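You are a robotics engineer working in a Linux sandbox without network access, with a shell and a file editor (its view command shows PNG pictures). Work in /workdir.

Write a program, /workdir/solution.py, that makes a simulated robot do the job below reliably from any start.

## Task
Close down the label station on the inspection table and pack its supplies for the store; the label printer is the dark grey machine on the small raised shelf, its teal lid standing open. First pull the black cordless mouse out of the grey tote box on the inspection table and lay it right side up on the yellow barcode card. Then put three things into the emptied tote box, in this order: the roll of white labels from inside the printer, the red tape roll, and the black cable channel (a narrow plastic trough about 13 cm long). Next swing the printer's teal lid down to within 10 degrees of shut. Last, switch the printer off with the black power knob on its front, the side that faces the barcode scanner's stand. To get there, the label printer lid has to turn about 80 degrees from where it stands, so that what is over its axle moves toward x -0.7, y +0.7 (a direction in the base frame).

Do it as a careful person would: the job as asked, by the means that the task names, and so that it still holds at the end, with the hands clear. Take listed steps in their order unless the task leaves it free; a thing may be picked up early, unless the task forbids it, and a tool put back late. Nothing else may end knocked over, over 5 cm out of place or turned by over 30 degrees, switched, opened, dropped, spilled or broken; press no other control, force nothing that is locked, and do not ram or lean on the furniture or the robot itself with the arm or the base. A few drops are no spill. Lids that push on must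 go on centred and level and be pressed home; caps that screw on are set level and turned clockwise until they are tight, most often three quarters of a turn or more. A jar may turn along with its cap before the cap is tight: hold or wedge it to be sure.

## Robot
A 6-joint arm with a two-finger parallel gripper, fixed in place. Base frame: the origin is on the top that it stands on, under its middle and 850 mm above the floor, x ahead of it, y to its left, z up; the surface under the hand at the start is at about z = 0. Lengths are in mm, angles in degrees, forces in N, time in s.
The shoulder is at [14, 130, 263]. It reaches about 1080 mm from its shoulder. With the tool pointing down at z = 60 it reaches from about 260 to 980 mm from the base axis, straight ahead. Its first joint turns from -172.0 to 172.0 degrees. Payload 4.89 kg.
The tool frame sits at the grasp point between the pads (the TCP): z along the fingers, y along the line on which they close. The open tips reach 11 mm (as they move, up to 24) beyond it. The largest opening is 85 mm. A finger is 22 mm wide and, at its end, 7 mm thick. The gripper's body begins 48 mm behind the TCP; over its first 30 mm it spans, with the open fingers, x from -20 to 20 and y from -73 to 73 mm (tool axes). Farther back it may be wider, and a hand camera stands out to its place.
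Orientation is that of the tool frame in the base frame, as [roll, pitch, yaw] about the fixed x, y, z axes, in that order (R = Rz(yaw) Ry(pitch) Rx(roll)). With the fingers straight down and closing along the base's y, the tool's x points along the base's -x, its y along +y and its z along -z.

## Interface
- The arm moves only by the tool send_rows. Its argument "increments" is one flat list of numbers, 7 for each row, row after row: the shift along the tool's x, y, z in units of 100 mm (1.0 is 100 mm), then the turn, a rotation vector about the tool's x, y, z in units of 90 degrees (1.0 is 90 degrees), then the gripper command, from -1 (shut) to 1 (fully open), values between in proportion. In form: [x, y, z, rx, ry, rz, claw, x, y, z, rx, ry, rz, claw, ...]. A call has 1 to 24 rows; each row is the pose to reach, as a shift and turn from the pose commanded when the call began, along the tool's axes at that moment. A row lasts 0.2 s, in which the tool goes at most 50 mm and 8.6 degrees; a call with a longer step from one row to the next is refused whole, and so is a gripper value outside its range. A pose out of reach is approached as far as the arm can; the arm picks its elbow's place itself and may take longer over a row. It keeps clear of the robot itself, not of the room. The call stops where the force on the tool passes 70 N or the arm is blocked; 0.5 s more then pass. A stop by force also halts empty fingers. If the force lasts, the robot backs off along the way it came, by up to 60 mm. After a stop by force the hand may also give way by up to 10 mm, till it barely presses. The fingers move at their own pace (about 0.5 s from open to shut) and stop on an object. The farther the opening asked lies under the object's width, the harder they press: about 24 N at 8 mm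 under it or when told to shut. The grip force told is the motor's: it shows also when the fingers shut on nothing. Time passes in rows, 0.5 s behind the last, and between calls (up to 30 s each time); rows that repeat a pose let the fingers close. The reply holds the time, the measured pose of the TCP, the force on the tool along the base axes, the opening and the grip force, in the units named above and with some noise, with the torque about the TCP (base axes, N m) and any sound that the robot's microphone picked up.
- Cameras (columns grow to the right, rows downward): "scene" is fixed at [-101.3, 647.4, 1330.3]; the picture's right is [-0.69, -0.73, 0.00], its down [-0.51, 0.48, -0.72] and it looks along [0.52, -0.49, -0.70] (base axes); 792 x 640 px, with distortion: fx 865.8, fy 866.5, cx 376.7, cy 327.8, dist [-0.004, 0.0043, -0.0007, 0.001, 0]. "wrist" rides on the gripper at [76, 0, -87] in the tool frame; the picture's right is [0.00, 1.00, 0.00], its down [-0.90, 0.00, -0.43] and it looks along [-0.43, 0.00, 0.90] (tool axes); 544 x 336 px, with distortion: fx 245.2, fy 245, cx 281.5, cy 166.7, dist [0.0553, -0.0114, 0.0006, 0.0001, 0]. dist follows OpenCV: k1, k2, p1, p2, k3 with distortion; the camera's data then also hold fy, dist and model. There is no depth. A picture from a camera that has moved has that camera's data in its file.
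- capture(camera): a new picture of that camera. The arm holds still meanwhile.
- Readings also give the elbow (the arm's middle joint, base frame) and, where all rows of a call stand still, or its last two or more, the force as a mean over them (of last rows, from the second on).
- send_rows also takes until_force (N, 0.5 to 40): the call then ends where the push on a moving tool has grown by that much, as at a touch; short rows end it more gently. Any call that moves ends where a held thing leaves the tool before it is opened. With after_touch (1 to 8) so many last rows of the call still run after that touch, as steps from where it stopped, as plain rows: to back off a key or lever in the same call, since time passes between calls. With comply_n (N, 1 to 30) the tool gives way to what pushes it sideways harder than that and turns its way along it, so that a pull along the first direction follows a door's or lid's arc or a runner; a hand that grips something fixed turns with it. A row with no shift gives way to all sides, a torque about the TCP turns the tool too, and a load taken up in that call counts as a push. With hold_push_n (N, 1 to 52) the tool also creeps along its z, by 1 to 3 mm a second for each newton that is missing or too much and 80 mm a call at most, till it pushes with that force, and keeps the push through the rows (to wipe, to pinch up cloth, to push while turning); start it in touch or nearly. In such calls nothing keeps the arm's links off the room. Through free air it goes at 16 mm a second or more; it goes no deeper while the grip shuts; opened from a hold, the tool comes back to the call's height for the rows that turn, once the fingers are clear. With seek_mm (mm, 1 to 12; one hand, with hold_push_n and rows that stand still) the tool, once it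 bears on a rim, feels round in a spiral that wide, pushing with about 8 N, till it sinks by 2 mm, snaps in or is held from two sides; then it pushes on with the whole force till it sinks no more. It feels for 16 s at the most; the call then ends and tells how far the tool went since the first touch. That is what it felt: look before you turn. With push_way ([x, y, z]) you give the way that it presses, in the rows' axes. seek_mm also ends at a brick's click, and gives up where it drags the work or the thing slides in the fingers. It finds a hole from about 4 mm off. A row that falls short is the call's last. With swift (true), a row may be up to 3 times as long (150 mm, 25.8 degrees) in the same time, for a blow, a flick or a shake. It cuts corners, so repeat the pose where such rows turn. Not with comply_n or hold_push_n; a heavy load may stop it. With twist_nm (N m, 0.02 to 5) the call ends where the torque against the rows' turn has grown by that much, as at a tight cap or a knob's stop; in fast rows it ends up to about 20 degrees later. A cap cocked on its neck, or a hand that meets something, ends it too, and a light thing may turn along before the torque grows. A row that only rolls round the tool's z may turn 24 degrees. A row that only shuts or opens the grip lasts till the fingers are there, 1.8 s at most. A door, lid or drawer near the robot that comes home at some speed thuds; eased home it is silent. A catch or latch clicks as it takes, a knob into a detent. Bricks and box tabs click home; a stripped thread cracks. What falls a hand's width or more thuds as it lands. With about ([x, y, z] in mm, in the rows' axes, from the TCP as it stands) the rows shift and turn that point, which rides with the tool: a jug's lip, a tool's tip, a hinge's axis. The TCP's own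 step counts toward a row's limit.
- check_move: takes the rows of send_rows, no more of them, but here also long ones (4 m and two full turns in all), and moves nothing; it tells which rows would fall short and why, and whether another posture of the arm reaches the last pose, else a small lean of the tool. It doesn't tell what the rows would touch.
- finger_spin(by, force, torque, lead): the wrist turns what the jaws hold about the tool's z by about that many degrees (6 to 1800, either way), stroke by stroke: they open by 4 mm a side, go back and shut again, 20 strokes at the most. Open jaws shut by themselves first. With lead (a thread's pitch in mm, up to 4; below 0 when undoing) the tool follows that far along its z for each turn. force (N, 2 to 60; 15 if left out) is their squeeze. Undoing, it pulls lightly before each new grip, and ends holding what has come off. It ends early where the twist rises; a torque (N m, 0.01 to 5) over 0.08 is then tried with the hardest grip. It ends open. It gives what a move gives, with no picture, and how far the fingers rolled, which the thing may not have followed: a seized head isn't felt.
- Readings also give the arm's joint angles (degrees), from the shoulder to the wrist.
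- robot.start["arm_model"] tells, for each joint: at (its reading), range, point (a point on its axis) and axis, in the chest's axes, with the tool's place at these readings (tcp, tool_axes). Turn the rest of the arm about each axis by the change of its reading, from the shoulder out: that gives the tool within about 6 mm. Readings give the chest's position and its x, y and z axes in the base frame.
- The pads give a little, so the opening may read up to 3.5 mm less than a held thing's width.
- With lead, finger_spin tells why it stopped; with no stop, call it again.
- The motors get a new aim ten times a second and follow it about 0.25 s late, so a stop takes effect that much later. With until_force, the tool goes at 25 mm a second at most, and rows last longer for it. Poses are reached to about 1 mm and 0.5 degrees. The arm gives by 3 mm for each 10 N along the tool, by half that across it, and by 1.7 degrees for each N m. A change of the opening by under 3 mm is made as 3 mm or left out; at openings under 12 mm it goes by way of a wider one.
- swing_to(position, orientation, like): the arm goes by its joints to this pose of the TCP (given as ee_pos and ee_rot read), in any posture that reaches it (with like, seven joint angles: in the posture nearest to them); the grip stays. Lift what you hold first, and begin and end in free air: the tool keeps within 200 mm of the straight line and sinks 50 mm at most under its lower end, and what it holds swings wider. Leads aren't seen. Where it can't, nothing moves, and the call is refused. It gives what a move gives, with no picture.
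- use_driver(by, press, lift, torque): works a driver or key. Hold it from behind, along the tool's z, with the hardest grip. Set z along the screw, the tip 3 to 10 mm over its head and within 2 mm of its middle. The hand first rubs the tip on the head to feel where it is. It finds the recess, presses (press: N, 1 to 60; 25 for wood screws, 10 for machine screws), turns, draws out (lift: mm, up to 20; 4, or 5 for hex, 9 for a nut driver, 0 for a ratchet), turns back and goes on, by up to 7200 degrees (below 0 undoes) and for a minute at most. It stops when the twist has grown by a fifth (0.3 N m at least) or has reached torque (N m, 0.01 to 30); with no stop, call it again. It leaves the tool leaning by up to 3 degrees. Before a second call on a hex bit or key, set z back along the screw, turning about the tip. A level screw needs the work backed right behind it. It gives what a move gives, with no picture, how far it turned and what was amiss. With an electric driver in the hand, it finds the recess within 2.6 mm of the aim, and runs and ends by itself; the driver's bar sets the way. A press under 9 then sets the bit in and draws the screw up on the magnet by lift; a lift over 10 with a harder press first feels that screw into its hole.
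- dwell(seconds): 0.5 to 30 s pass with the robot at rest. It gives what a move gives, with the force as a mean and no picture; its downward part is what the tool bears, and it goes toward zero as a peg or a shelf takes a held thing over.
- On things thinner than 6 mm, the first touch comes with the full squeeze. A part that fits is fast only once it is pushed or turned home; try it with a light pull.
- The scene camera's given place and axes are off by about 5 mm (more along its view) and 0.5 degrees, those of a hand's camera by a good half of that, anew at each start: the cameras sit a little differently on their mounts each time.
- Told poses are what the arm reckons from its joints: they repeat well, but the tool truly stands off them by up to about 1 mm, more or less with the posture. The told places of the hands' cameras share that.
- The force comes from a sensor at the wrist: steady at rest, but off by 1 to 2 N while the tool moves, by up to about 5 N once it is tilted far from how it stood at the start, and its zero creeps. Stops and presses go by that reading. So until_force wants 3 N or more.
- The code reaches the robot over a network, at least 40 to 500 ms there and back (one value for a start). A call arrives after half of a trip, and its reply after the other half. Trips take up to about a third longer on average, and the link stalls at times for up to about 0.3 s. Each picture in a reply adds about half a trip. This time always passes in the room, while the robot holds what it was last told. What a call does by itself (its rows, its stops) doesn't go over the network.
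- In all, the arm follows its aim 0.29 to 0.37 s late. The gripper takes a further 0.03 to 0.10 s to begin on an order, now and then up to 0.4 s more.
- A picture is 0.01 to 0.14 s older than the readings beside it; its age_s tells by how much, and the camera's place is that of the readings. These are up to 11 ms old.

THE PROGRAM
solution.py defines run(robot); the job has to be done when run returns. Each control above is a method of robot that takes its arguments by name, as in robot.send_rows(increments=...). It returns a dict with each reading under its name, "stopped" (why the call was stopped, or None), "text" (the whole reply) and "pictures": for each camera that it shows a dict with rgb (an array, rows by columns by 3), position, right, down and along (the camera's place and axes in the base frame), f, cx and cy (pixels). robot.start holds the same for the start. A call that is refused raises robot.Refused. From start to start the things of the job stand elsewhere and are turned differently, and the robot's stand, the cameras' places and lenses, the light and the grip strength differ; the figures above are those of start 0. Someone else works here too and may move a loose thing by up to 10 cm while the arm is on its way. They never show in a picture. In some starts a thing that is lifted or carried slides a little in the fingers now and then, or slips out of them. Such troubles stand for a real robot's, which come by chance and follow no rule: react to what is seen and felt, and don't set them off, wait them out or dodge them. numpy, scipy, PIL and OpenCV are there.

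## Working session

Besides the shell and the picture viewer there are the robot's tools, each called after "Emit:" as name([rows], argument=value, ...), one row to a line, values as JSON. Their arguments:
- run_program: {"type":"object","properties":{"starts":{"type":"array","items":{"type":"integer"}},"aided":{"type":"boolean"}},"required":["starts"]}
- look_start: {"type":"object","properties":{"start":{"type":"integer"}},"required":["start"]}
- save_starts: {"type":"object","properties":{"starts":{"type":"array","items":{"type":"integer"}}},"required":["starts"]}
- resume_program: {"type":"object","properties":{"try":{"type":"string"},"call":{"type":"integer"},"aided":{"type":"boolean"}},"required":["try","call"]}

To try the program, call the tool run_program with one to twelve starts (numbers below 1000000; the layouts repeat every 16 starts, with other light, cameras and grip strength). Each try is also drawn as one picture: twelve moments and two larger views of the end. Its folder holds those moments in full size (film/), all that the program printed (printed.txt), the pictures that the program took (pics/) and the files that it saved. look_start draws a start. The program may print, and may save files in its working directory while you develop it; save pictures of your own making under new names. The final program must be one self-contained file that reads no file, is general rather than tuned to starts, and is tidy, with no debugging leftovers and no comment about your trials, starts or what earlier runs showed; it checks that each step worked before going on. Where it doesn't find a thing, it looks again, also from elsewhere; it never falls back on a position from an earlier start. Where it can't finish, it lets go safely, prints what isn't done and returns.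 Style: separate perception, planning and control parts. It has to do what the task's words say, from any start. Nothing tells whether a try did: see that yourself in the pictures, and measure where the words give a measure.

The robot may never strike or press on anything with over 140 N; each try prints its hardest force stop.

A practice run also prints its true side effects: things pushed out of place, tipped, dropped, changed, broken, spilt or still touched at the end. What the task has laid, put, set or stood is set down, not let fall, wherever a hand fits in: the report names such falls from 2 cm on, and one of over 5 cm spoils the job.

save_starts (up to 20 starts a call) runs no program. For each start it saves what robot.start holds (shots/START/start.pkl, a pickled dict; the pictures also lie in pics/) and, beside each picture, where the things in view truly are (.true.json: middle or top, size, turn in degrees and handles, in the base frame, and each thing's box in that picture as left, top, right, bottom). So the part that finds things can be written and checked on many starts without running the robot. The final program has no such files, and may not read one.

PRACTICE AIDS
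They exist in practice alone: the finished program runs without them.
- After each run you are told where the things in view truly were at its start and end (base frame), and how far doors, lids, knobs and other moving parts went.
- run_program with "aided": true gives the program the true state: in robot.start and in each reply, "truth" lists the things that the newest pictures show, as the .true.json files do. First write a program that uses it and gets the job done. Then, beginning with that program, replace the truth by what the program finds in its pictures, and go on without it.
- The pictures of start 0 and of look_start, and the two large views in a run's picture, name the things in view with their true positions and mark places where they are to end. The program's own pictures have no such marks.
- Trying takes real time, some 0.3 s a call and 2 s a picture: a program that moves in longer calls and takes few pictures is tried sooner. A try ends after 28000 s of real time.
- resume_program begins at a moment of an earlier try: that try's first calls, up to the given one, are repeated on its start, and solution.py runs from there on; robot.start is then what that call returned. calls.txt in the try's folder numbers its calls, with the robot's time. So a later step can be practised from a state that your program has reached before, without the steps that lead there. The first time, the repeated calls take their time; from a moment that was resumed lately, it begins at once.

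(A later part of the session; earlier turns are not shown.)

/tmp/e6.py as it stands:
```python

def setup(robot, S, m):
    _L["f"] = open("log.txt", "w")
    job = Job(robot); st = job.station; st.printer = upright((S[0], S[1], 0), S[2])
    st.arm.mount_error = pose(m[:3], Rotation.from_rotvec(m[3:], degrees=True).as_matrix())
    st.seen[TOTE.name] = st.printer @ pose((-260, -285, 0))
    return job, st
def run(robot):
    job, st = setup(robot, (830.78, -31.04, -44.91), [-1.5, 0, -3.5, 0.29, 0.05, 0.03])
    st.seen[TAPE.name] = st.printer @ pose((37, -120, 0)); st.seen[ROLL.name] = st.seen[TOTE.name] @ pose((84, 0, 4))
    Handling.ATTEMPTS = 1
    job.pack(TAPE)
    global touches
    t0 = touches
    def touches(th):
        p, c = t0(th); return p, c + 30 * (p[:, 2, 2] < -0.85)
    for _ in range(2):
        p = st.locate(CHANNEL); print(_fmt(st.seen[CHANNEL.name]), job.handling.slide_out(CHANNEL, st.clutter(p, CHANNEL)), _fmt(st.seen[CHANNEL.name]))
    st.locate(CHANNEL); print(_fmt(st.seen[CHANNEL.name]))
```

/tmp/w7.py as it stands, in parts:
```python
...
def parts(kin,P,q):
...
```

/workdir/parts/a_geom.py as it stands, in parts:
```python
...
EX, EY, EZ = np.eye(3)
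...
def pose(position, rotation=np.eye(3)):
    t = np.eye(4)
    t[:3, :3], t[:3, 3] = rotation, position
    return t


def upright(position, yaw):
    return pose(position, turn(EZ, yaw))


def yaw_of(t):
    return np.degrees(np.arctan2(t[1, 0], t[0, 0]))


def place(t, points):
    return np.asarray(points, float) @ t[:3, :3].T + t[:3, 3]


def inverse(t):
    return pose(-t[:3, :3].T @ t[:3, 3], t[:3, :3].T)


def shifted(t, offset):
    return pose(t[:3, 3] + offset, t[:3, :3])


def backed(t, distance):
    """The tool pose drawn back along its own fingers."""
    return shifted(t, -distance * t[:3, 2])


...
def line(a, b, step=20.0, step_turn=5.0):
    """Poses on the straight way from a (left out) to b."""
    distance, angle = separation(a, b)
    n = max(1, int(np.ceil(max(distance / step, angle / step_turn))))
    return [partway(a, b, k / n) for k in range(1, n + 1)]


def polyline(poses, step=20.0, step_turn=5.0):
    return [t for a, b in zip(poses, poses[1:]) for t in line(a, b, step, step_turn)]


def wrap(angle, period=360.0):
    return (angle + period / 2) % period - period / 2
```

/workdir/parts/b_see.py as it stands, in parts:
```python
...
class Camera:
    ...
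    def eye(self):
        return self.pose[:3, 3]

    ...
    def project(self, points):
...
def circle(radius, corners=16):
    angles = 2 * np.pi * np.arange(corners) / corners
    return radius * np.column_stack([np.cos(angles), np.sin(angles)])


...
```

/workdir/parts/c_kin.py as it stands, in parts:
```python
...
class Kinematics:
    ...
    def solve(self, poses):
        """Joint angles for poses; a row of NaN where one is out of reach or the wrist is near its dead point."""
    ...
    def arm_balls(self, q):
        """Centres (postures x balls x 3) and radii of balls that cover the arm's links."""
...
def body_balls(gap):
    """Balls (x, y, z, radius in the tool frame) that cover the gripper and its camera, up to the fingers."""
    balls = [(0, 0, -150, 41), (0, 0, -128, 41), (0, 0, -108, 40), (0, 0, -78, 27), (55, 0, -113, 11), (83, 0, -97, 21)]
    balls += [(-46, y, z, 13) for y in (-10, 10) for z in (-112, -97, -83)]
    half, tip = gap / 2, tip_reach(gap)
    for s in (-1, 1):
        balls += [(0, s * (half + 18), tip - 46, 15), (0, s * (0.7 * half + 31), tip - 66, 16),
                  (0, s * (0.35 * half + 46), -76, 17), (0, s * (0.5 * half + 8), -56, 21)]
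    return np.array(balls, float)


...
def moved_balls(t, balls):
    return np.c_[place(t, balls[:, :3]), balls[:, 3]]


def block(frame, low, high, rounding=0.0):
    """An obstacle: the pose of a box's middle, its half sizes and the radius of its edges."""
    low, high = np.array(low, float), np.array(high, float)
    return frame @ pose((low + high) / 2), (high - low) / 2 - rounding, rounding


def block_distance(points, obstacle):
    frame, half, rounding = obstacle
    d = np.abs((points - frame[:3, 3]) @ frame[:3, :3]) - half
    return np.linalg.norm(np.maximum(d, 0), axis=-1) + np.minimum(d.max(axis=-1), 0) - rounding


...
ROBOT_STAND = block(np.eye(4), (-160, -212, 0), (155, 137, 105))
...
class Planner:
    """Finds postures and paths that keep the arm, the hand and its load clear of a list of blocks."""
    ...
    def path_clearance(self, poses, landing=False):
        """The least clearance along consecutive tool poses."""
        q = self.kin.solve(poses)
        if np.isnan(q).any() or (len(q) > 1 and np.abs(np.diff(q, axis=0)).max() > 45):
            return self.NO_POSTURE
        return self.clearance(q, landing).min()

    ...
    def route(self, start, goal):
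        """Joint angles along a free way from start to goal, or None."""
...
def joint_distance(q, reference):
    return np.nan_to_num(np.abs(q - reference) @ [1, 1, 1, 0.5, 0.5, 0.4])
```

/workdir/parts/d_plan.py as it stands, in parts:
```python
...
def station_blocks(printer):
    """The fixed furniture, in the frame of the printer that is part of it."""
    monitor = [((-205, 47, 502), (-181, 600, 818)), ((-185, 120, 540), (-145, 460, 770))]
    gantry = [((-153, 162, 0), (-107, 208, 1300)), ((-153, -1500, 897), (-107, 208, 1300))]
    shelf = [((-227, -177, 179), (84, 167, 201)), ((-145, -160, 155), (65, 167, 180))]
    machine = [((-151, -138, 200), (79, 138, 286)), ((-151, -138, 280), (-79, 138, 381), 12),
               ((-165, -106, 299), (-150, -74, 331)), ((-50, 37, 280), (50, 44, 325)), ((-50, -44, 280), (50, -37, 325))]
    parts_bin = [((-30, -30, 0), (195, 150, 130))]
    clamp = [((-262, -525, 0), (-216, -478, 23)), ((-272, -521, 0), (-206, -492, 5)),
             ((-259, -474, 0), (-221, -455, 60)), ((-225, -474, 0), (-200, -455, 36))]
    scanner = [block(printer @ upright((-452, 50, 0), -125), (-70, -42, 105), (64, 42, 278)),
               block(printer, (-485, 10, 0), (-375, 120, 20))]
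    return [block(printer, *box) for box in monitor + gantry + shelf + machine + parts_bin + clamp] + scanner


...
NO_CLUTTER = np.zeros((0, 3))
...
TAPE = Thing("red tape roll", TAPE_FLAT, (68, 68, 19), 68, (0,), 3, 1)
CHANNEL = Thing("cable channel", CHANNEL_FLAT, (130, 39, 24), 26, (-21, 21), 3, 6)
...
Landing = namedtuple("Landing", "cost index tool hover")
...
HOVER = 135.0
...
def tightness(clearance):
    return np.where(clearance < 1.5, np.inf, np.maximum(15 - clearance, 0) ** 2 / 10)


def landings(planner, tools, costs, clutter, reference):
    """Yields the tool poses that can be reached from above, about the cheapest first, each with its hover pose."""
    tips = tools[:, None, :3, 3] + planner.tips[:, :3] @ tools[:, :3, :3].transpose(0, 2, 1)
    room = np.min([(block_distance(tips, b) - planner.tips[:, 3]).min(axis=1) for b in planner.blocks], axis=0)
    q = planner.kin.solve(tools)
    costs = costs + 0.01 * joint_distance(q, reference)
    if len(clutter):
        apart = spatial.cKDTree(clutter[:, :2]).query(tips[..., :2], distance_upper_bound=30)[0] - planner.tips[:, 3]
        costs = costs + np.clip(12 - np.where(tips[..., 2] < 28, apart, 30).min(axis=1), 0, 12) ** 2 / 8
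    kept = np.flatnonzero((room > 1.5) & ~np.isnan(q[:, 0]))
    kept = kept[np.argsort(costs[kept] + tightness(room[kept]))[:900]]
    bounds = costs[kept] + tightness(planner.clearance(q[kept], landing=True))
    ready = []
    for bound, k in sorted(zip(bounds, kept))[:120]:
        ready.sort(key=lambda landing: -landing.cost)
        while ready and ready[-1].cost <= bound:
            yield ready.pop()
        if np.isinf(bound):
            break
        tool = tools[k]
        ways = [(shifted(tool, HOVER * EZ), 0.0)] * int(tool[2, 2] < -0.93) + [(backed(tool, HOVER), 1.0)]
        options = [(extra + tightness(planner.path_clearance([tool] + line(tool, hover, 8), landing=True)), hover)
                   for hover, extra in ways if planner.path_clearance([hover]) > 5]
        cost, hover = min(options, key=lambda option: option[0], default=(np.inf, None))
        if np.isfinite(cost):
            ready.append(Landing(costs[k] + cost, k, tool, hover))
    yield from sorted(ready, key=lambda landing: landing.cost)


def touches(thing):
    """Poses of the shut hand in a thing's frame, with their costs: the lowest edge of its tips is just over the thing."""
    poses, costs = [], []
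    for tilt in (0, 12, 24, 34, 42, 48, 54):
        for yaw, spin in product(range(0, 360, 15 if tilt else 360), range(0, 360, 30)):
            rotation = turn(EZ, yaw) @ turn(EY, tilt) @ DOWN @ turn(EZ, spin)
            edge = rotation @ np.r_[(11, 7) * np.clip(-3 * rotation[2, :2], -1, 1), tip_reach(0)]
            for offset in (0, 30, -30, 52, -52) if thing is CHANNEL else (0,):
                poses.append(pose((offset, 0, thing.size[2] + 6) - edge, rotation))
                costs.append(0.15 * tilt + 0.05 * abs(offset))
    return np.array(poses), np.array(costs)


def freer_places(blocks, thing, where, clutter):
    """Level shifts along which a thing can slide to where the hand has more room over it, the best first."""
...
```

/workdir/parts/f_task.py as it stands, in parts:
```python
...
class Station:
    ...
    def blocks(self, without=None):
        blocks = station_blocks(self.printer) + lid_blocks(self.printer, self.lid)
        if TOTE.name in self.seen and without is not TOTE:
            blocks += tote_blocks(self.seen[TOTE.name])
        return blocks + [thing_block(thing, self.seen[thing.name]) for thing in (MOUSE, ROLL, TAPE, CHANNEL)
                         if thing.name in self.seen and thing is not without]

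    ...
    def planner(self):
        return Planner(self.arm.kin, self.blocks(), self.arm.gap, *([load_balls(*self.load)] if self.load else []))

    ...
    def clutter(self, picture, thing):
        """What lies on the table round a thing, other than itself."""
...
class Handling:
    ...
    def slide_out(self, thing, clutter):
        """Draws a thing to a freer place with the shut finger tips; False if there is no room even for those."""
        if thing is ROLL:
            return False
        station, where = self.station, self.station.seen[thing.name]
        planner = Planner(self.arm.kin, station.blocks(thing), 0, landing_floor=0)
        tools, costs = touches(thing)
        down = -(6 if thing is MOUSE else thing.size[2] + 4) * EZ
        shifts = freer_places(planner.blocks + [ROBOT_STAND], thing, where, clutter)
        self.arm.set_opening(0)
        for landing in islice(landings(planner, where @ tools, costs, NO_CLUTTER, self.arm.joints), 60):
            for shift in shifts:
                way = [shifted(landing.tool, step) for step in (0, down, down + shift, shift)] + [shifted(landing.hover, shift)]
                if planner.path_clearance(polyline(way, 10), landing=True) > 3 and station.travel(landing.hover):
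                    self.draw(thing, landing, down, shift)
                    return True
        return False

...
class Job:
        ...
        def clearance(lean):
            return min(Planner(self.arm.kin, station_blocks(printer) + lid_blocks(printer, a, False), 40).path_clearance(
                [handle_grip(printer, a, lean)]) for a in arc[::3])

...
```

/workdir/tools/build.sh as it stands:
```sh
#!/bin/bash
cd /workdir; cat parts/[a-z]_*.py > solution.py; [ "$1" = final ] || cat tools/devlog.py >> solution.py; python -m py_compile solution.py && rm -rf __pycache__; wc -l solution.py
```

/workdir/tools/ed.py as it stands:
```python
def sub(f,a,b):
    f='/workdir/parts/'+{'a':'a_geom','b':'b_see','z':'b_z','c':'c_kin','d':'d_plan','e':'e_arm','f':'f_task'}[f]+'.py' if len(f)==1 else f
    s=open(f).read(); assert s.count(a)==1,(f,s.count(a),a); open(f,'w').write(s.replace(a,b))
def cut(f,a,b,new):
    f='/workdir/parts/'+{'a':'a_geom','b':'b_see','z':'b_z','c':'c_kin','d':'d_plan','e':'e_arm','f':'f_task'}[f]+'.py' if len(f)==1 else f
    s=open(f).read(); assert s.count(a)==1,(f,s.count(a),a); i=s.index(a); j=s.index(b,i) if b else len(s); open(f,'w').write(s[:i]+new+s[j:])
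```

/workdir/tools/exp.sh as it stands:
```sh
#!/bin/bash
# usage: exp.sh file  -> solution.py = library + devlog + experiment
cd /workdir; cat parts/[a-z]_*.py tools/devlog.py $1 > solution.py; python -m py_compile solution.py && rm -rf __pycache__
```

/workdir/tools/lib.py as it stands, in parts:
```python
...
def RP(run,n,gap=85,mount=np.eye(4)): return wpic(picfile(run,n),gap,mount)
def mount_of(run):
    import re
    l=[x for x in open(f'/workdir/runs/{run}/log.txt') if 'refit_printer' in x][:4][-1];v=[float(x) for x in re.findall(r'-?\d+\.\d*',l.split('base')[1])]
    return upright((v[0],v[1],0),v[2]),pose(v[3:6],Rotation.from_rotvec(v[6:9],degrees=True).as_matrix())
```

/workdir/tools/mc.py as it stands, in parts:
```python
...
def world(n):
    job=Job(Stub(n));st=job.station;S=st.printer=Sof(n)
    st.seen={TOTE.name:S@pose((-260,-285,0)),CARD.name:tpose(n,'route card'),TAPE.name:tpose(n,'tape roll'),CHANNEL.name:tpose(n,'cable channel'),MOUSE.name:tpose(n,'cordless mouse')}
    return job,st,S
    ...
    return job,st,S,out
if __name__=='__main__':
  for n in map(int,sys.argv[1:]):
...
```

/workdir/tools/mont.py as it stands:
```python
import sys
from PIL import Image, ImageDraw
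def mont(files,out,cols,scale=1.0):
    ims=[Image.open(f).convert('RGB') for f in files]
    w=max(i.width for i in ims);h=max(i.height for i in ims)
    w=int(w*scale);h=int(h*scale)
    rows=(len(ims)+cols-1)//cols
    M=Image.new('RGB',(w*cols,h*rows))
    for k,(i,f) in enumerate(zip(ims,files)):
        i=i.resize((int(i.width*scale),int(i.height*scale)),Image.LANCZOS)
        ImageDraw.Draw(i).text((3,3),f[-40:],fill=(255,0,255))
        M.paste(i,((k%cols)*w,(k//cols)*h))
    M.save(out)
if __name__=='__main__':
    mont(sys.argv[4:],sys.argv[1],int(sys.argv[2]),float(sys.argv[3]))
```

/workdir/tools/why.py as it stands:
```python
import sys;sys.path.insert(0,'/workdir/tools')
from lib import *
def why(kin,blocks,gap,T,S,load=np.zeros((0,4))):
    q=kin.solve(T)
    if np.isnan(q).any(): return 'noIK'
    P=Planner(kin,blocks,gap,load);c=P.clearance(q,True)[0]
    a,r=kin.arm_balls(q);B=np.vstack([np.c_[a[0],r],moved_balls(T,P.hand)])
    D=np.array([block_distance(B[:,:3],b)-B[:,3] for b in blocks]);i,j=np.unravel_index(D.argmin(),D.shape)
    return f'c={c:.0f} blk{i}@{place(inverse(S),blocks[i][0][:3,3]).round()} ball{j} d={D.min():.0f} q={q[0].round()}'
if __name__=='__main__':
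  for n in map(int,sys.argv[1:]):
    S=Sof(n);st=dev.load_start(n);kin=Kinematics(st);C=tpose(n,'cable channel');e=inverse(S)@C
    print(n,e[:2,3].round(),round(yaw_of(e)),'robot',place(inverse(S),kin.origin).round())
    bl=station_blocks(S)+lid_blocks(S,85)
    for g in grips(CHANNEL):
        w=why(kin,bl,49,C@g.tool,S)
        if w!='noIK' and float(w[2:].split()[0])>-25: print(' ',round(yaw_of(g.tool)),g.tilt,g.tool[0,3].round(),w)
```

```bash
cd /workdir; grep "_send" runs/018_start45/log.txt | cut -c1-190;  cat /tmp/d0.txt | grep -o "^[0-9]* [a-z ]* [0-9/]*\|([-0-9,]*)[^|]*\(FAIL\|AWK[0-9]*\)" | tr '\n' ' '
cat > /tmp/w8.py <<'E'
import sys;sys.path.insert(0,'/workdir/tools');sys.path.insert(0,'/tmp')
from mc import *
from w7 import parts
n,th,u,v,y=int(sys.argv[1]),globals()[sys.argv[2]],*map(float,sys.argv[3:6])
job,st,S=world(n);T=st.seen[th.name]=S@upright((u,v,0),y);kin=job.arm.kin
if th is CHANNEL: del st.seen[TAPE.name]
P=Planner(kin,st.blocks(th),0,landing_floor=0);tools,costs=touches(th);tools=T@tools;q=kin.solve(tools);c=P.clearance(q,True)
low=tools.copy();low[:,2,3]-=th.size[2]+4;cl=P.clearance(kin.solve(low),True)
print('robot',place(inverse(S),kin.origin).round())
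for k in np.argsort(-np.minimum(c,cl))[:7]:
    z=inverse(S)[:3,:3]@tools[k][:3,2];x=inverse(S)[:3,:3]@tools[k][:3,0]
    print(round(c[k]),round(cl[k]),'tilt',round(np.degrees(np.arccos(-z[2]))),'bear',round(np.degrees(np.arctan2(z[1],z[0]))),'x',x.round(1),q[k].round(),parts(kin,P,q[k]),round(P.path_clearance([backed(tools[k],HOVER)])),round(P.path_clearance(line(tools[k],backed(tools[k],HOVER)),True)))
E
python /tmp/w8.py 13 TAPE 37 -120 0; python /tmp/w8.py 0 CHANNEL 57 -127 1
```

```text
[1] _send t=218 n=3  (102.9,-241.5,172.3|40,t46) err=0.8 F=[0.4, 0.0, 0.9] gap=85.1   0.0s
[3] _send t=222 n=3  (102.5,-241.7,172.3|40,t46) err=0.5 F=[0.6, -0.5, 0.7] gap=0.0   0.0s
[4] _send t=224 n=4  (97.5,-213.1,140.4|51,t48) err=0.4 F=[0.2, -0.2, 0.9] gap=0.0   0.0s
[5] _send t=228 n=24 {'until_force': 8} (64.2,-155.3,80.0|51,t48) err=45.3 F=[0.4, -0.2, 0.8] gap=0.0 stopped in row 18: the force on the tool changed by as much as was asked; t  0.0s
[6] _send t=231 n=10  (97.3,-212.9,140.9|51,t48) err=1.0 F=[0.3, 0.5, 0.7] gap=0.0   0.0s
[7] _send t=234 n=5  (113.5,-244.7,164.2|56,t52) err=0.8 F=[0.3, 0.3, 0.8] gap=0.0   0.0s
[9] _send t=237 n=3  (113.4,-244.7,164.1|56,t52) err=0.1 F=[0.2, 0.4, 0.7] gap=85.1   0.0s
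[10] _send t=241 n=13  (-236.7,-319.8,306.3|122,t21) err=1.9 F=[0.2, -0.9, -0.1] gap=85.1   0.0s
[12] _send t=246 n=11  (45.7,-276.2,154.9|107,t59) err=0.9 F=[0.4, 0.0, 0.6] gap=85.1   0.0s
0 mouse 5/5 0 red t 14/14 0 cable 10/14 (73,-73,-28) FAIL (57,-127,1) FAIL (54,-130,-25) AWK21 (60,-105,-17) FAIL 3 mouse 5/5 robot [-568. -522.  263.]
12 15 tilt 48 bear 150 x [ 0.7  0.6 -0.4] [-33.  64.  52.  77.  60. 151.] [('b5', (12, 47)), ('b4', (19, 34)), ('b28', (36, 51))] 42 13
12 15 tilt 48 bear 150 x [-0.7 -0.6  0.4] [-33.  64.  52.  77.  60. -29.] [('b5', (12, 51)), ('b4', (19, 34)), ('b28', (36, 47))] 42 13
13 11 tilt 54 bear 105 x [-0.9  0.1  0.4] [-39.  52.  91. 130.  37.  14.] [('b5', (13, 51)), ('b4', (28, 38)), ('b28', (52, 41))] 46 10
13 11 tilt 54 bear 105 x [ 0.9 -0.1 -0.4] [ -39.   52.   91.  130.   37. -166.] [('b5', (13, 47)), ('b28', (34, 38)), ('b4', (37, 47))] -1000 -1000
15 11 tilt 54 bear 120 x [-0.9 -0.2  0.4] [-38.  55.  78. 104.  42.  -6.] [('b5', (15, 51)), ('b4', (32, 34)), ('b28', (38, 41))] 46 11
15 11 tilt 54 bear 90 x [0.9 0.3 0.4] [-39.  53.  98. 159.  36. 159.] [('b5', (15, 47)), ('b4', (30, 38)), ('b26', (36, 24))] 46 15
15 11 tilt 54 bear 90 x [-0.9 -0.3 -0.4] [-39.  53.  98. 159.  36. -21.] [('b5', (15, 51)), ('b4', (35, 42)), ('b26', (36, 24))] 46 15
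robot [-568. -623.  263.]
29 31 tilt 34 bear 151 x [ 0.7 -0.4 -0.6] [ -25.   79.   19.   73.   65. -137.] [('b4', (29, 43)), ('b5', (37, 44)), ('b6', (44, 42))] -1000 -1000
38 27 tilt 34 bear 151 x [ 0.4 -0.8 -0.5] [ -25.   78.   19.   73.   65. -107.] [('b4', (38, 51)), ('b5', (38, 51)), ('b6', (53, 43))] -1000 -1000
27 27 tilt 34 bear 136 x [-0.2  0.9  0.5] [-27.  69.  40.  92.  60.  88.] [('b5', (27, 47)), ('b4', (32, 38)), ('b6', (41, 38))] 62 20
27 27 tilt 34 bear 136 x [ 0.2 -0.9 -0.5] [-27.  69.  40.  92.  60. -92.] [('b5', (27, 51)), ('b4', (32, 51)), ('b6', (53, 42))] 62 20
26 27 tilt 34 bear 151 x [ 0.9  0.1 -0.5] [ -25.   78.   20.   74.   65. -167.] [('b4', (26, 40)), ('b5', (35, 44)), ('b6', (43, 39))] -1000 -1000
25 24 tilt 42 bear 136 x [ 0.1 -0.8 -0.6] [-28.  69.  43.  88.  54. -97.] [('b5', (25, 51)), ('b4', (32, 43)), ('b6', (48, 43))] 59 23
40 24 tilt 42 bear 136 x [ 0.1 -0.8 -0.6] [-28.  73.  34.  83.  54. -97.] [('b4', (40, 51)), ('b5', (40, 51)), ('b6', (66, 43))] -1000 -1000
```

```bash
cd /workdir; cat > /tmp/w9.py <<'E'
import sys;sys.path.insert(0,'/workdir/tools');sys.path.insert(0,'/tmp')
from mc import *
from w7 import parts
job,st,S=world(13);T=st.seen[TAPE.name]=S@upright((37,-120,0),0);kin=job.arm.kin
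P=Planner(kin,st.blocks(TAPE),0,landing_floor=0);tools,costs=touches(TAPE);tools=T@tools
H=np.array([inverse(S)@backed(t,HOVER) for t in tools]);k=np.argmin([np.linalg.norm(h[:3,3]-(97.5,-213.1,140.4))+abs(wrap(yaw_of(h)-51)) for h in H]);print(H[k].round(2))
t=backed(tools[k],45);q=kin.solve(t);print(q.round(),parts(kin,P,q));a,r=kin.arm_balls(q);B=np.vstack([np.c_[a[0],r],moved_balls(t,P.hand)])
for i,b in enumerate(B):
    d=[block_distance(b[:3],x)-b[3] for x in P.blocks]
    if min(d)<30: print(i,place(inverse(S),b[:3]).round(),b[3],np.argmin(d),round(min(d)))
E
python /tmp/w9.py; ls runs/018_start45/film; python - <<'E'
import sys,glob;sys.path.insert(0,'/workdir/tools')
from mont import mont
f=sorted(glob.glob('/workdir/runs/018_start45/film/*'));mont(f[3:7],'/workdir/view/a.png',2,1.0)
E
```

```text
[[   0.58    0.72   -0.37   97.43]
 [   0.72   -0.25    0.64 -212.62]
 [   0.37   -0.64   -0.67  139.98]
 [   0.      0.      0.      1.  ]]
[[-39.  53.  75. 103.  47. 116.]] [('b4', (7, 47)), ('b5', (15, 46)), ('b6', (50, 47))]
34 [ 112. -237.  165.] 41.0 4 26
35 [ 104. -224.  152.] 40.0 4 18
36 [  93. -205.  132.] 27.0 4 28
46 [  57. -174.  128.] 16.0 5 15
47 [  59. -192.  160.] 17.0 4 7
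48 [  79. -189.  122.] 21.0 5 25
00_216s.png
01_216s.png
02_229s.png
03_229s.png
04_229s.png
05_229s.png
06_241s.png
07_241s.png
08_241s.png
09_241s.png
10_246s.png
11_246s.png
```

```bash
cd /workdir; python - <<'E'
import cv2,numpy as np,sys
sys.path.insert(0,'tools')
from lib import *
a=cv2.imread('runs/018_start45/film/03_229s.png');print(a.shape);h,w=a.shape[:2]
c=cv2.resize(a[int(.08*h):int(.5*h),int(.3*w):int(.8*w)],None,fx=2.5,fy=2.5,interpolation=cv2.INTER_CUBIC)
S,m=mount_of('013_start45');p=RP('013_start45',79,85,m);sc=2
im=cv2.resize(p.rgb,None,fx=sc,fy=sc,interpolation=cv2.INTER_CUBIC)
for f,half,r in station_blocks(S)[4:6]:
    for ax in range(3):
        for s1 in(-1,1):
            for s2 in (-1,1):
                P=np.zeros((60,3));P[:,ax]=np.linspace(-1,1,60);P[:,(ax+1)%3]=s1;P[:,(ax+2)%3]=s2
                for uv in p.project(place(f,P*half)): cv2.circle(im,tuple(((uv+.5)*sc).astype(int).tolist()),1,(255,0,0),-1)
im=im[...,::-1];H=max(c.shape[0],im.shape[0]);pad=lambda x:np.pad(x,((0,H-x.shape[0]),(0,0),(0,0)))
cv2.imwrite('view/b.png',np.hstack([pad(c),pad(im)]))
E
```

```text
(400, 640, 3)
```

View /workdir/view/b.png

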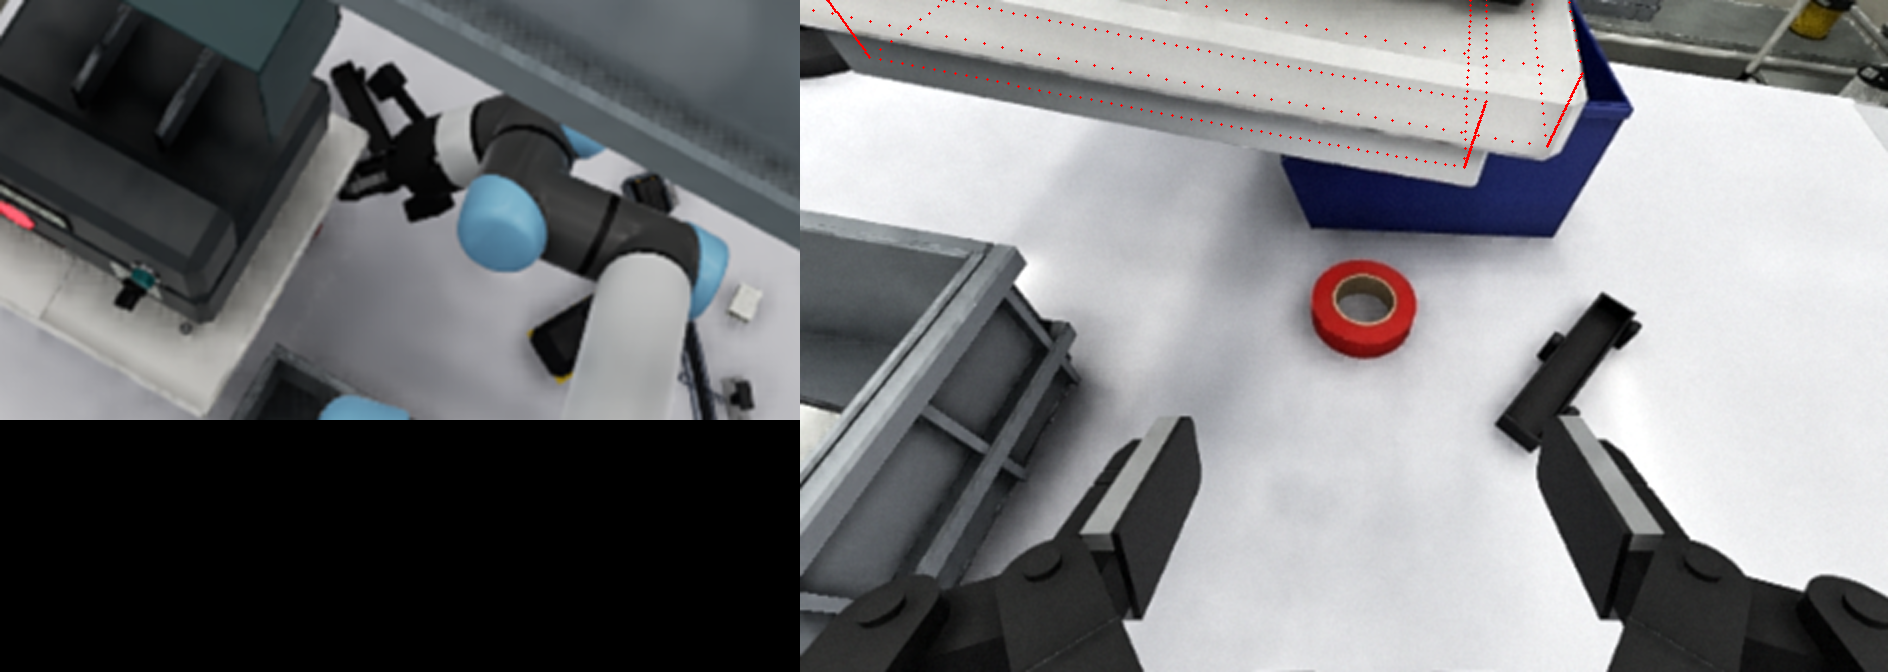

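```bash
cd /workdir; cat > /tmp/ov.py <<'E'
import cv2,numpy as np,sys
sys.path.insert(0,'/workdir/tools')
from lib import *
def overlay(p,S,boxes,sc=1.7):
    im=cv2.resize(p.rgb,None,fx=sc,fy=sc,interpolation=cv2.INTER_CUBIC)
    for b in boxes:
        f,half,r=block(S,*b)
        for ax in range(3):
            for s1 in(-1,1):
                for s2 in (-1,1):
                    n=int(half[ax]/2.5)+2;P=np.zeros((n,3));P[:,ax]=np.linspace(-1,1,n);P[:,(ax+1)%3]=s1;P[:,(ax+2)%3]=s2;P=place(f,P*half)
                    for uv in p.project(P[P@p.pose[:3,2]-p.eye@p.pose[:3,2]>20]): cv2.circle(im,tuple((((uv+.5)*sc-.5)*8).astype(int).tolist()),6,(255,0,0),-1,cv2.LINE_AA,3)
    cv2.putText(im,str(place(inverse(S),p.eye).round()),(5,im.shape[0]-8),0,.6,(0,0,255),2)
    return im[...,::-1]
if __name__=='__main__':
    S,m=mount_of('013_start45')
    boxes=eval(sys.argv[1])
    ps=[RP('013_start45',79,85,m),RP('013_start45',71,85,m),RP('017_start45',49,85,m),RP('017_start45',14,85,m)]
    ims=[overlay(p,S,boxes) for p in ps];cv2.imwrite('/workdir/view/b.png',np.vstack([np.hstack(ims[:2]),np.hstack(ims[2:])]))
E
python /tmp/ov.py "[((-227,-177,174),(86,167,201)),((-145,-160,145),(65,167,180))]"
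```

```text
Traceback (most recent call last):
  File "/tmp/ov.py", line 18, in <module>
    ps=[RP('013_start45',79,85,m),RP('013_start45',71,85,m),RP('017_start45',49,85,m),RP('017_start45',14,85,m)]
                                                            ~~^^^^^^^^^^^^^^^^^^^^^^^
  File "/workdir/tools/lib.py", line 64, in RP
    def RP(run,n,gap=85,mount=np.eye(4)): return wpic(picfile(run,n),gap,mount)
                                                      ~~~~~~~^^^^^^^
  File "/workdir/tools/lib.py", line 63, in picfile
    return files[len(files)-len(calls)+calls.index(n)]
                                       ~~~~~~~~~~~^^^
ValueError: 49 is not in list
```

```bash
cd /workdir; sed -i "s/'017_start45',49/'017_start45',71+49/; s/'017_start45',14/'017_start45',71+14/" /tmp/ov.py;  python /tmp/ov.py "[((-227,-177,174),(86,167,201)),((-145,-160,145),(65,167,180))]"
```

```text
(no output)
```

View /workdir/view/b.png

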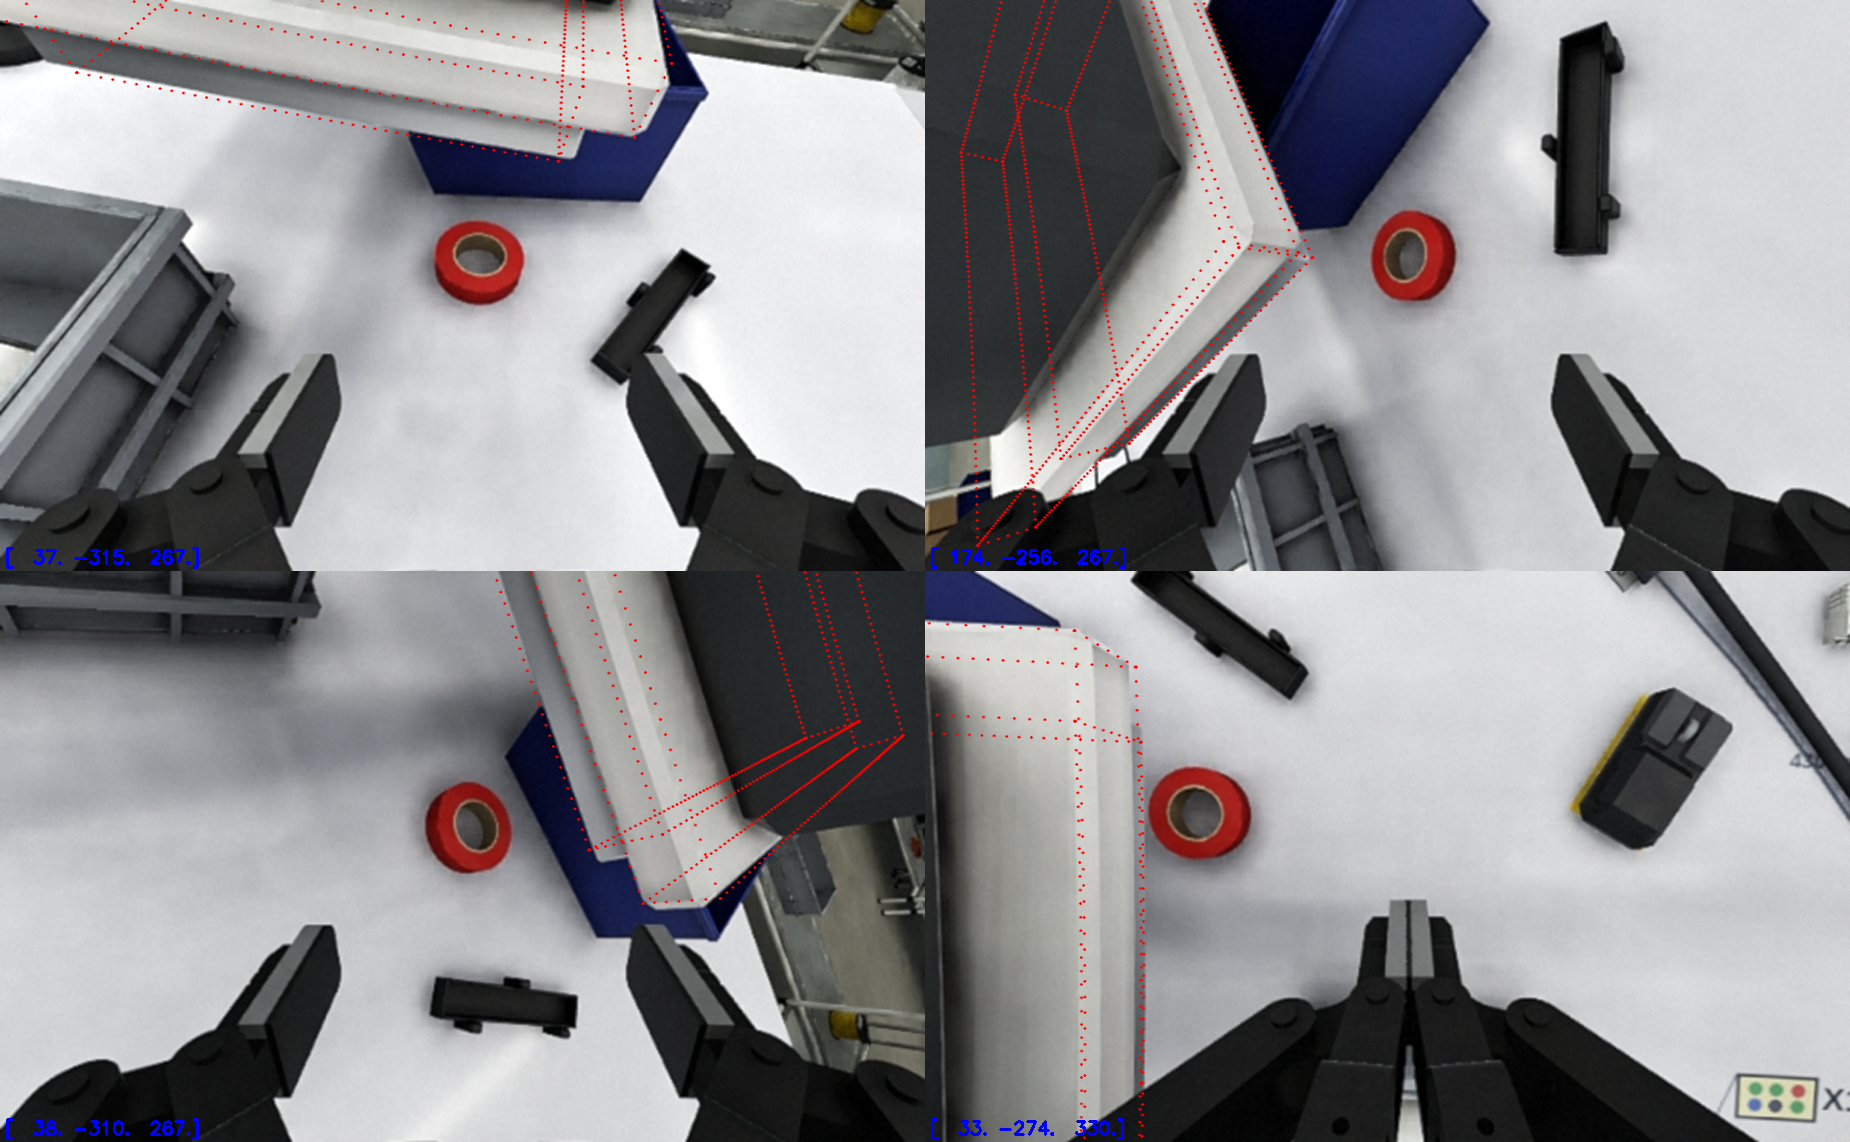

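```bash
cd /workdir; pkill -f mc.py; python - <<'E'
import sys;sys.path.insert(0,'tools')
from ed import *
sub('d','[((-227, -177, 179), (84, 167, 201)), ((-145, -160, 155), (65, 167, 180))]','[((-227, -177, 174), (87, 167, 201)), ((-211, -160, 145), (71, 167, 180))]')
sub('c','''        balls += [(0, s * (half + 18), tip - 46, 15), (0, s * (0.7 * half + 31), tip - 66, 16),
                  (0, s * (0.35 * half + 46), -76, 17), (0, s * (0.5 * half + 8), -56, 21)]
''','''        balls += [(0, s * (half + 18), tip - 46, 15), (0, s * (0.5 * half + 8), -56, 21)]
        for x in (-5, 5):
            balls += [(x, s * (0.7 * half + 34), tip - 66, 13), (x, s * (0.35 * half + 49), -76, 14)]
''')
sub('d','0.15 * tilt + 0.05 * abs(offset)','0.05 * tilt + 0.03 * abs(offset)')
E
cat >> /tmp/w8.py <<'E'
sh=freer_places(P.blocks+[ROBOT_STAND],th,T,NO_CLUTTER);print((sh@S[:3,:3]).round()[:,:2].tolist());down=-(th.size[2]+4)*EZ
Ls=list(landings(P,tools,costs,NO_CLUTTER,job.arm.joints));print(len(Ls))
for L in Ls[:6]:
    print(round(L.cost),[round(P.path_clearance(polyline([shifted(L.tool, step) for step in (0, down, down + s, s)] + [shifted(L.hover, s)],10),True)) for s in sh],P.route(job.arm.joints,kin.solve(L.hover)[0]) is not None)
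E
python /tmp/w8.py 0 CHANNEL 57 -127 1 | tail -8;  python /tmp/w8.py 3 TAPE -82 -127 1
```

```text
29 24 tilt 42 bear 136 x [ 0.1 -0.8 -0.6] [-28.  73.  34.  83.  54. -97.] [('b5', (29, 54)), ('b4', (32, 54)), ('b6', (66, 43))] -1000 -1000
29 24 tilt 42 bear 136 x [-0.1  0.8  0.6] [-28.  73.  34.  83.  54.  83.] [('b5', (29, 50)), ('b4', (32, 50)), ('b6', (54, 38))] -1000 -1000
27 24 tilt 42 bear 136 x [ 0.8 -0.1 -0.6] [ -28.   73.   34.   83.   54. -157.] [('b4', (27, 43)), ('b5', (32, 44)), ('b6', (55, 40))] -1000 -1000
24 31 tilt 34 bear 151 x [ 0.7 -0.4 -0.6] [ -25.   79.   19.   73.   65. -137.] [('b4', (24, 44)), ('b5', (31, 44)), ('b6', (44, 42))] -1000 -1000
32 23 tilt 54 bear 136 x [-0.4  0.4  0.8] [-31.  82.  18.  64.  46.  44.] [('b4', (32, 38)), ('b6', (46, 38)), ('b5', (48, 38))] -1000 -1000
23 23 tilt 54 bear 121 x [-0.3  0.5  0.8] [-32.  69.  49.  95.  40.  61.] [('b4', (23, 38)), ('b5', (39, 38)), ('b6', (41, 38))] 50 31
[[-0.0, -135.0], [135.0, -0.0], [130.0, -35.0], [117.0, -68.0], [35.0, -130.0], [-35.0, -130.0], [95.0, -95.0], [105.0, -0.0]]
0
robot [-568. -623.  263.]
9 5 tilt 54 bear 121 x [ 0.7 -0.2 -0.7] [ -28.   50.   92.  124.   38. -143.] [('b5', (9, 41)), ('b24', (14, 53)), ('b26', (14, 53))] 45 4
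4 5 tilt 54 bear 136 x [ 0.7  0.  -0.7] [ -27.   54.   79.  101.   44. -162.] [('b5', (4, 41)), ('b4', (13, 39)), ('b24', (30, 53))] 16 -9
3 9 tilt 54 bear 121 x [-0.6 -0.7 -0.4] [-28.  51.  91. 123.  38. -53.] [('b5', (3, 43)), ('b26', (9, 38)), ('b4', (21, 42))] 46 3
3 5 tilt 54 bear 121 x [0.9 0.5 0. ] [-29.  51.  92. 124.  38. 156.] [('b5', (3, 50)), ('b26', (14, 41)), ('b24', (20, 41))] 44 5
2 5 tilt 54 bear 136 x [-0.7 -0.7 -0. ] [-27.  54.  79. 101.  44. -42.] [('b5', (2, 54)), ('b26', (16, 38)), ('b4', (20, 33))] 30 -5
2 5 tilt 54 bear 136 x [0.7 0.7 0. ] [-27.  54.  79. 101.  44. 138.] [('b5', (2, 50)), ('b4', (20, 33)), ('b26', (37, 41))] 26 -9
2 11 tilt 54 bear 136 x [ 0.8  0.4 -0.4] [-27.  53.  80. 101.  44. 168.] [('b5', (2, 48)), ('b4', (19, 33)), ('b26', (31, 44))] 23 -10
[[68.0, -117.0], [35.0, -130.0], [27.0, -101.0], [95.0, -95.0], [52.0, -91.0], [21.0, -77.0], [74.0, -74.0], [40.0, -69.0]]
0
```

```bash
cd /workdir; python - <<'E'
import sys;sys.path.insert(0,'tools')
from ed import *
cut('d','def landings(planner','def touches','''def landings(planner, tools, costs, clutter, reference, height=HOVER):
    """Yields the tool poses that can be reached from above, about the cheapest first, each with its hover pose."""
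    tips = tools[:, None, :3, 3] + planner.tips[:, :3] @ tools[:, :3, :3].transpose(0, 2, 1)
    room = np.min([(block_distance(tips, b) - planner.tips[:, 3]).min(axis=1) for b in planner.blocks], axis=0)
    q = planner.kin.solve(tools)
    costs = costs + 0.01 * joint_distance(q, reference)
    if len(clutter):
        apart = spatial.cKDTree(clutter[:, :2]).query(tips[..., :2], distance_upper_bound=30)[0] - planner.tips[:, 3]
        costs = costs + np.clip(12 - np.where(tips[..., 2] < 28, apart, 30).min(axis=1), 0, 12) ** 2 / 8
    hovers = np.array([tools, tools])
    hovers[0, :, 2, 3] += height
    hovers[1, :, :3, 3] -= height * tools[:, :3, 2]
    usable = ~np.isnan(planner.kin.solve(hovers)[:, 0]).reshape(2, -1)
    usable[0] &= tools[:, 2, 2] < -0.93
    kept = np.flatnonzero((room > 1.5) & ~np.isnan(q[:, 0]) & usable.any(axis=0))
    kept = kept[np.argsort(costs[kept] + tightness(room[kept]))[:2500]]
    bounds = costs[kept] + tightness(planner.clearance(q[kept], landing=True))
    ready = []
    for bound, k in sorted(zip(bounds, kept))[:120]:
        ready.sort(key=lambda landing: -landing.cost)
        while ready and ready[-1].cost <= bound:
            yield ready.pop()
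        if np.isinf(bound):
            break
        options = [(way + tightness(planner.path_clearance([tools[k]] + line(tools[k], hover, 8), landing=True)), hover)
                   for way, hover in enumerate(hovers[:, k]) if usable[way, k] and planner.path_clearance([hover]) > 5]
        cost, hover = min(options, key=lambda option: option[0], default=(np.inf, None))
        if np.isfinite(cost):
            ready.append(Landing(costs[k] + cost, k, tools[k], hover))
    yield from sorted(ready, key=lambda landing: landing.cost)


''')
sub('d','(0, 12, 24, 34, 42, 48, 54)','(0, 12, 24, 34, 42, 48, 54, 60)')
sub('f','costs, NO_CLUTTER, self.arm.joints), 60)','costs, NO_CLUTTER, self.arm.joints, 100), 60)')
E
sed -i 's/NO_CLUTTER,job.arm.joints))/NO_CLUTTER,job.arm.joints,100))/' /tmp/w8.py; python /tmp/w8.py 0 CHANNEL 57 -127 1 | tail -7;  python /tmp/w8.py 3 TAPE -82 -127 1 | tail -7; tools/exp.sh /tmp/e6.py;  export OMP_NUM_THREADS=1; (nohup python tools/mc.py 0 3 8 13 6 14 > /tmp/d0.txt 2>&1 &)
```

```text
[[-0.0, -135.0], [135.0, -0.0], [130.0, -35.0], [117.0, -68.0], [35.0, -130.0], [-35.0, -130.0], [95.0, -95.0], [105.0, -0.0]]
5
9 [13, -1000, -1000, -1000, 13, 13, -1000, -1000] True
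16 [11, -1000, -1000, -1000, 11, 11, 11, -1000] True
16 [11, -1000, -1000, -1000, 11, 11, -1000, -1000] True
17 [9, -1000, -1000, 9, 9, 9, 9, 9] True
22 [8, -1000, -1000, -1000, 8, 8, -1000, -1000] True
13
7 [4, 4, 4, 1, 4, 4, 4, 4] True
7 [-1, -1, -1, -1, -1, -1, -1, -1] True
9 [-13, -13, -13, -13, -13, -13, -13, -13] True
11 [12, 12, 12, 9, 12, 12, 12, 12] True
15 [-1, -1, -1, -1, -1, -1, -1, -1] True
15 [-13, -13, -13, -13, -13, -13, -13, -13] True
```

Emit:
resume_program(try="013_start45", call=71)

```text
start 45: the program ran to its end; ended at 359 s after 44 calls; force stops 0; side effects: none; picture: runs/019_start45/film.png
truly, at the start (base frame, mm): cordless mouse middle [445.0, -50.0, 21.0], turned 135.0 degrees; route card middle [565.0, -407.0, 0.0], turned 105.0 degrees; label roll middle [831.0, -32.0, 324.0], turned -135.0 degrees; order 4107 tote box top [445.0, -50.0, 4.0], turned 135.0 degrees; tape roll middle [680.0, -162.0, 10.0], turned -59.0 degrees; cable channel middle [856.0, -250.0, 12.0], turned -169.0 degrees; label printer lid middle [856.0, -57.0, 493.0], turned to 85.0 degrees (shut 0.0, open 85.0); label printer power switch middle [667.0, 33.0, 240.0], turned to 90.0 degrees (shut 0.0, open 90.0)
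truly, at the end (base frame, mm): cordless mouse middle [566.0, -407.0, 18.0], turned -165.0 degrees; route card middle [565.0, -407.0, 0.0], turned 105.0 degrees; tape roll middle [393.0, 17.0, 14.0], turned -60.0 degrees; cable channel middle [872.0, -264.0, 12.0], turned -169.0 degrees; label printer lid middle [856.0, -57.0, 493.0], turned to 85.0 degrees (shut 0.0, open 85.0); label printer power switch middle [667.0, 33.0, 240.0], turned to 90.0 degrees (shut 0.0, open 90.0); connector housing middle [792.0, -509.0, 11.0], turned -178.0 degrees; parts bin middle [898.0, -50.0, 55.0], turned -125.0 degrees; label printer print button middle [656.0, 16.0, 315.0], slid to -0.0 (shut 0.0, open 5.0)
truly, parts that move: label printer lid turns from 0 (shut) to 85 (open) degrees: 85 at the start, 85 to 85 on the way, 85 at the end; label printer power switch turns from 0 (shut) to 90 (open) degrees: 90 at the start, 90 to 90 on the way, 90 at the end; label printer print button slides from 0 (shut) to 5 (open) mm: -0 at the start, -0 to -0 on the way, -0 at the end; blue holder clamp turns from 0 (shut) to 90 (open) degrees: 0 at the start, 0 to 0 on the way, 0 at the end; grey holder clamp turns from 0 (shut) to 90 (open) degrees: 0 at the start, 0 to 0 on the way, 0 at the end
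(172.3,-137.6,0.0|56,t0) True (194.2,-117.2,0.0|56,t0)
(191.3,-116.6,0.0|56,t0) True (191.9,-145.9,0.0|56,t0)
(193.3,-135.3,0.0|56,t0)
```

```bash
cd /workdir; grep "hold_push\|until_force\|slide_out\|plan_pick" runs/019_start45/log.txt | sed "s/'push_way.*\]}//" | cut -c1-150; cat /tmp/d0.txt | grep -o "^[0-9]* [a-z ]* [0-9/]*\|([-0-9,]*)[^|]*\(FAIL\|AWK[0-9]*\)" | tr '\n' ' '
```

```text
[0] plan_pick None 0.3s
[2] plan_pick None 0.3s
[5] _send t=229 n=18 {'until_force': 8} (46.9,-133.3,47.5|31,t60) err=0.5 F=[0.2, -0.3, 1.3] gap=0.0   0.0s
[6] _send t=232 n=18 {'until_force': 4} (47.3,-133.4,33.7|31,t60) err=19.7 F=[0.1, 0.6, 1.9] gap=0.0 stopped in row 10: the force on the tool changed 
[7] _send t=237 n=24 {'hold_push_n': 5,  (46.9,-267.2,33.6|31,t60) err=1.2 F=[0.8, 1.2, 4.6] gap=0.0   0.0s
[8] slide_out red tape roll True 0.6s
[10] plan_pick red tape roll tilt 10 cost 2.5 (39.1,-255.2,21.5|150,t10) False 7.1s
[11] plan_pick red tape roll tilt 10 cost 2.5 (39.1,-255.2,21.5|150,t10) False 6.8s
[13] plan_pick red tape roll tilt 10 cost 2.2 (39.2,-255.1,21.5|150,t10) False 6.4s
[15] _send t=280 n=24 {'until_force': 8} (38.7,-255.4,22.2|150,t10) err=0.9 F=[0.2, -0.2, 0.2] gap=85.1   0.0s
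[21] _send t=299 n=22 {'until_force': 8} (-342.8,-275.3,39.1|150,t10) err=0.6 F=[0.0, -0.5, 0.1] gap=65.5   0.0s
[22] _send t=301 n=22 {'until_force': 5} (-342.3,-275.3,27.1|150,t10) err=29.6 F=[0.5, -0.2, 0.2] gap=65.5 stopped in row 9: the force on the tool cha
[32] _send t=328 n=18 {'until_force': 8} (174.6,-140.0,56.7|81,t34) err=0.6 F=[-0.1, -0.4, 0.7] gap=0.0   0.0s
[33] _send t=331 n=20 {'until_force': 4} (175.1,-139.9,34.7|81,t34) err=15.9 F=[-0.3, -0.7, 1.9] gap=0.0 stopped in row 14: the force on the tool chan
[34] _send t=333 n=6 {'hold_push_n': 5,  (195.9,-119.8,34.7|81,t34) err=1.2 F=[-1.3, -0.6, 5.8] gap=0.0   0.0s
[35] slide_out cable channel True 1.3s
[39] _send t=348 n=18 {'until_force': 8} (193.3,-120.3,56.5|116,t34) err=0.5 F=[0.3, -0.3, 0.9] gap=0.0   0.0s
[40] _send t=351 n=21 {'until_force': 4} (193.6,-120.7,40.7|116,t34) err=22.7 F=[0.5, -0.2, 0.5] gap=0.0 stopped in row 11: the force on the tool chan
[41] _send t=354 n=7 {'hold_push_n': 5,  (193.8,-149.7,37.5|116,t34) err=3.3 F=[1.1, 1.2, 4.6] gap=0.0   0.0s
[42] slide_out cable channel True 1.3s
0 mouse 5/5 0 red t 14/14 0 cable 14/14 3 mouse 5/5 3 red t 14/14 3 cable 14/14 8 mouse 5/5 
```

```bash
cd /workdir; sed -i 's/\[:2500\]/[:1200]/' parts/d_plan.py; tools/build.sh; cat > tools/brief.sh <<'E'
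#!/bin/bash
# usage: brief.sh runprefix : notable lines of each try's log
for d in /workdir/runs/$1*; do echo "== $(basename $d) $(grep -c _send $d/log.txt) sends"; grep -h "leant\|NO ROUTE\|slide_out\|plan_pick None\|Error\|set_down False\|still_there [a-z ]* False\|stopped" $d/log.txt | grep -v "until_force': 5}\|until_force': 4}" | sed "s/stopped in row/SR/; s/the force on the tool changed by as much as was asked; t/F/; s/_send //; s/until_force/uf/" | cut -c1-${2:-170} | head -${3:-8}; done
E
chmod +x tools/brief.sh; tools/brief.sh 013; sleep 120; cat /tmp/d0.txt | grep -o "^[0-9]* [a-z ]* [0-9/]*\|([-0-9,]*)[^|]*\(FAIL\|AWK[0-9]*\)" | tr '\n' ' '; pkill -f mc.py
```

```text
1769 solution.py
== 013_start39 116 sends
[20] t=60 n=24 {'uf': 8} (-259.4,-283.1,51.1|-90,t10) err=23.4 F=[0.9, 0.1, 1.5] gap=82.4 SR 21: F  0.0s
[76] t=256 n=22 {'uf': 8} (-342.3,-294.0,130.6|-150,t10) err=91.1 F=[-0.8, -0.1, -0.8] gap=0.0 SR 6: the held thing left the tool; the commanded pose is now t ['heard: th
[132] t=439 n=4 {'uf': 15} (-53.4,-73.5,420.8|180,t19) err=11.8 F=[0.5, 0.2, 2.4] gap=0.0 SR 4: Fh  0.0s
== 013_start40 106 sends
[117] t=381 n=4 {'uf': 15} (-54.2,-73.2,421.2|180,t19) err=12.2 F=[-0.3, 0.2, 3.0] gap=0.0 SR 4: Fh  0.0s
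== 013_start43 24 sends
== 013_start45 66 sends
0 mouse 5/5 0 red t 14/14 0 cable 14/14 3 mouse 5/5 3 red t 14/14 3 cable 14/14 8 mouse 5/5 8 red t 14/14 
```

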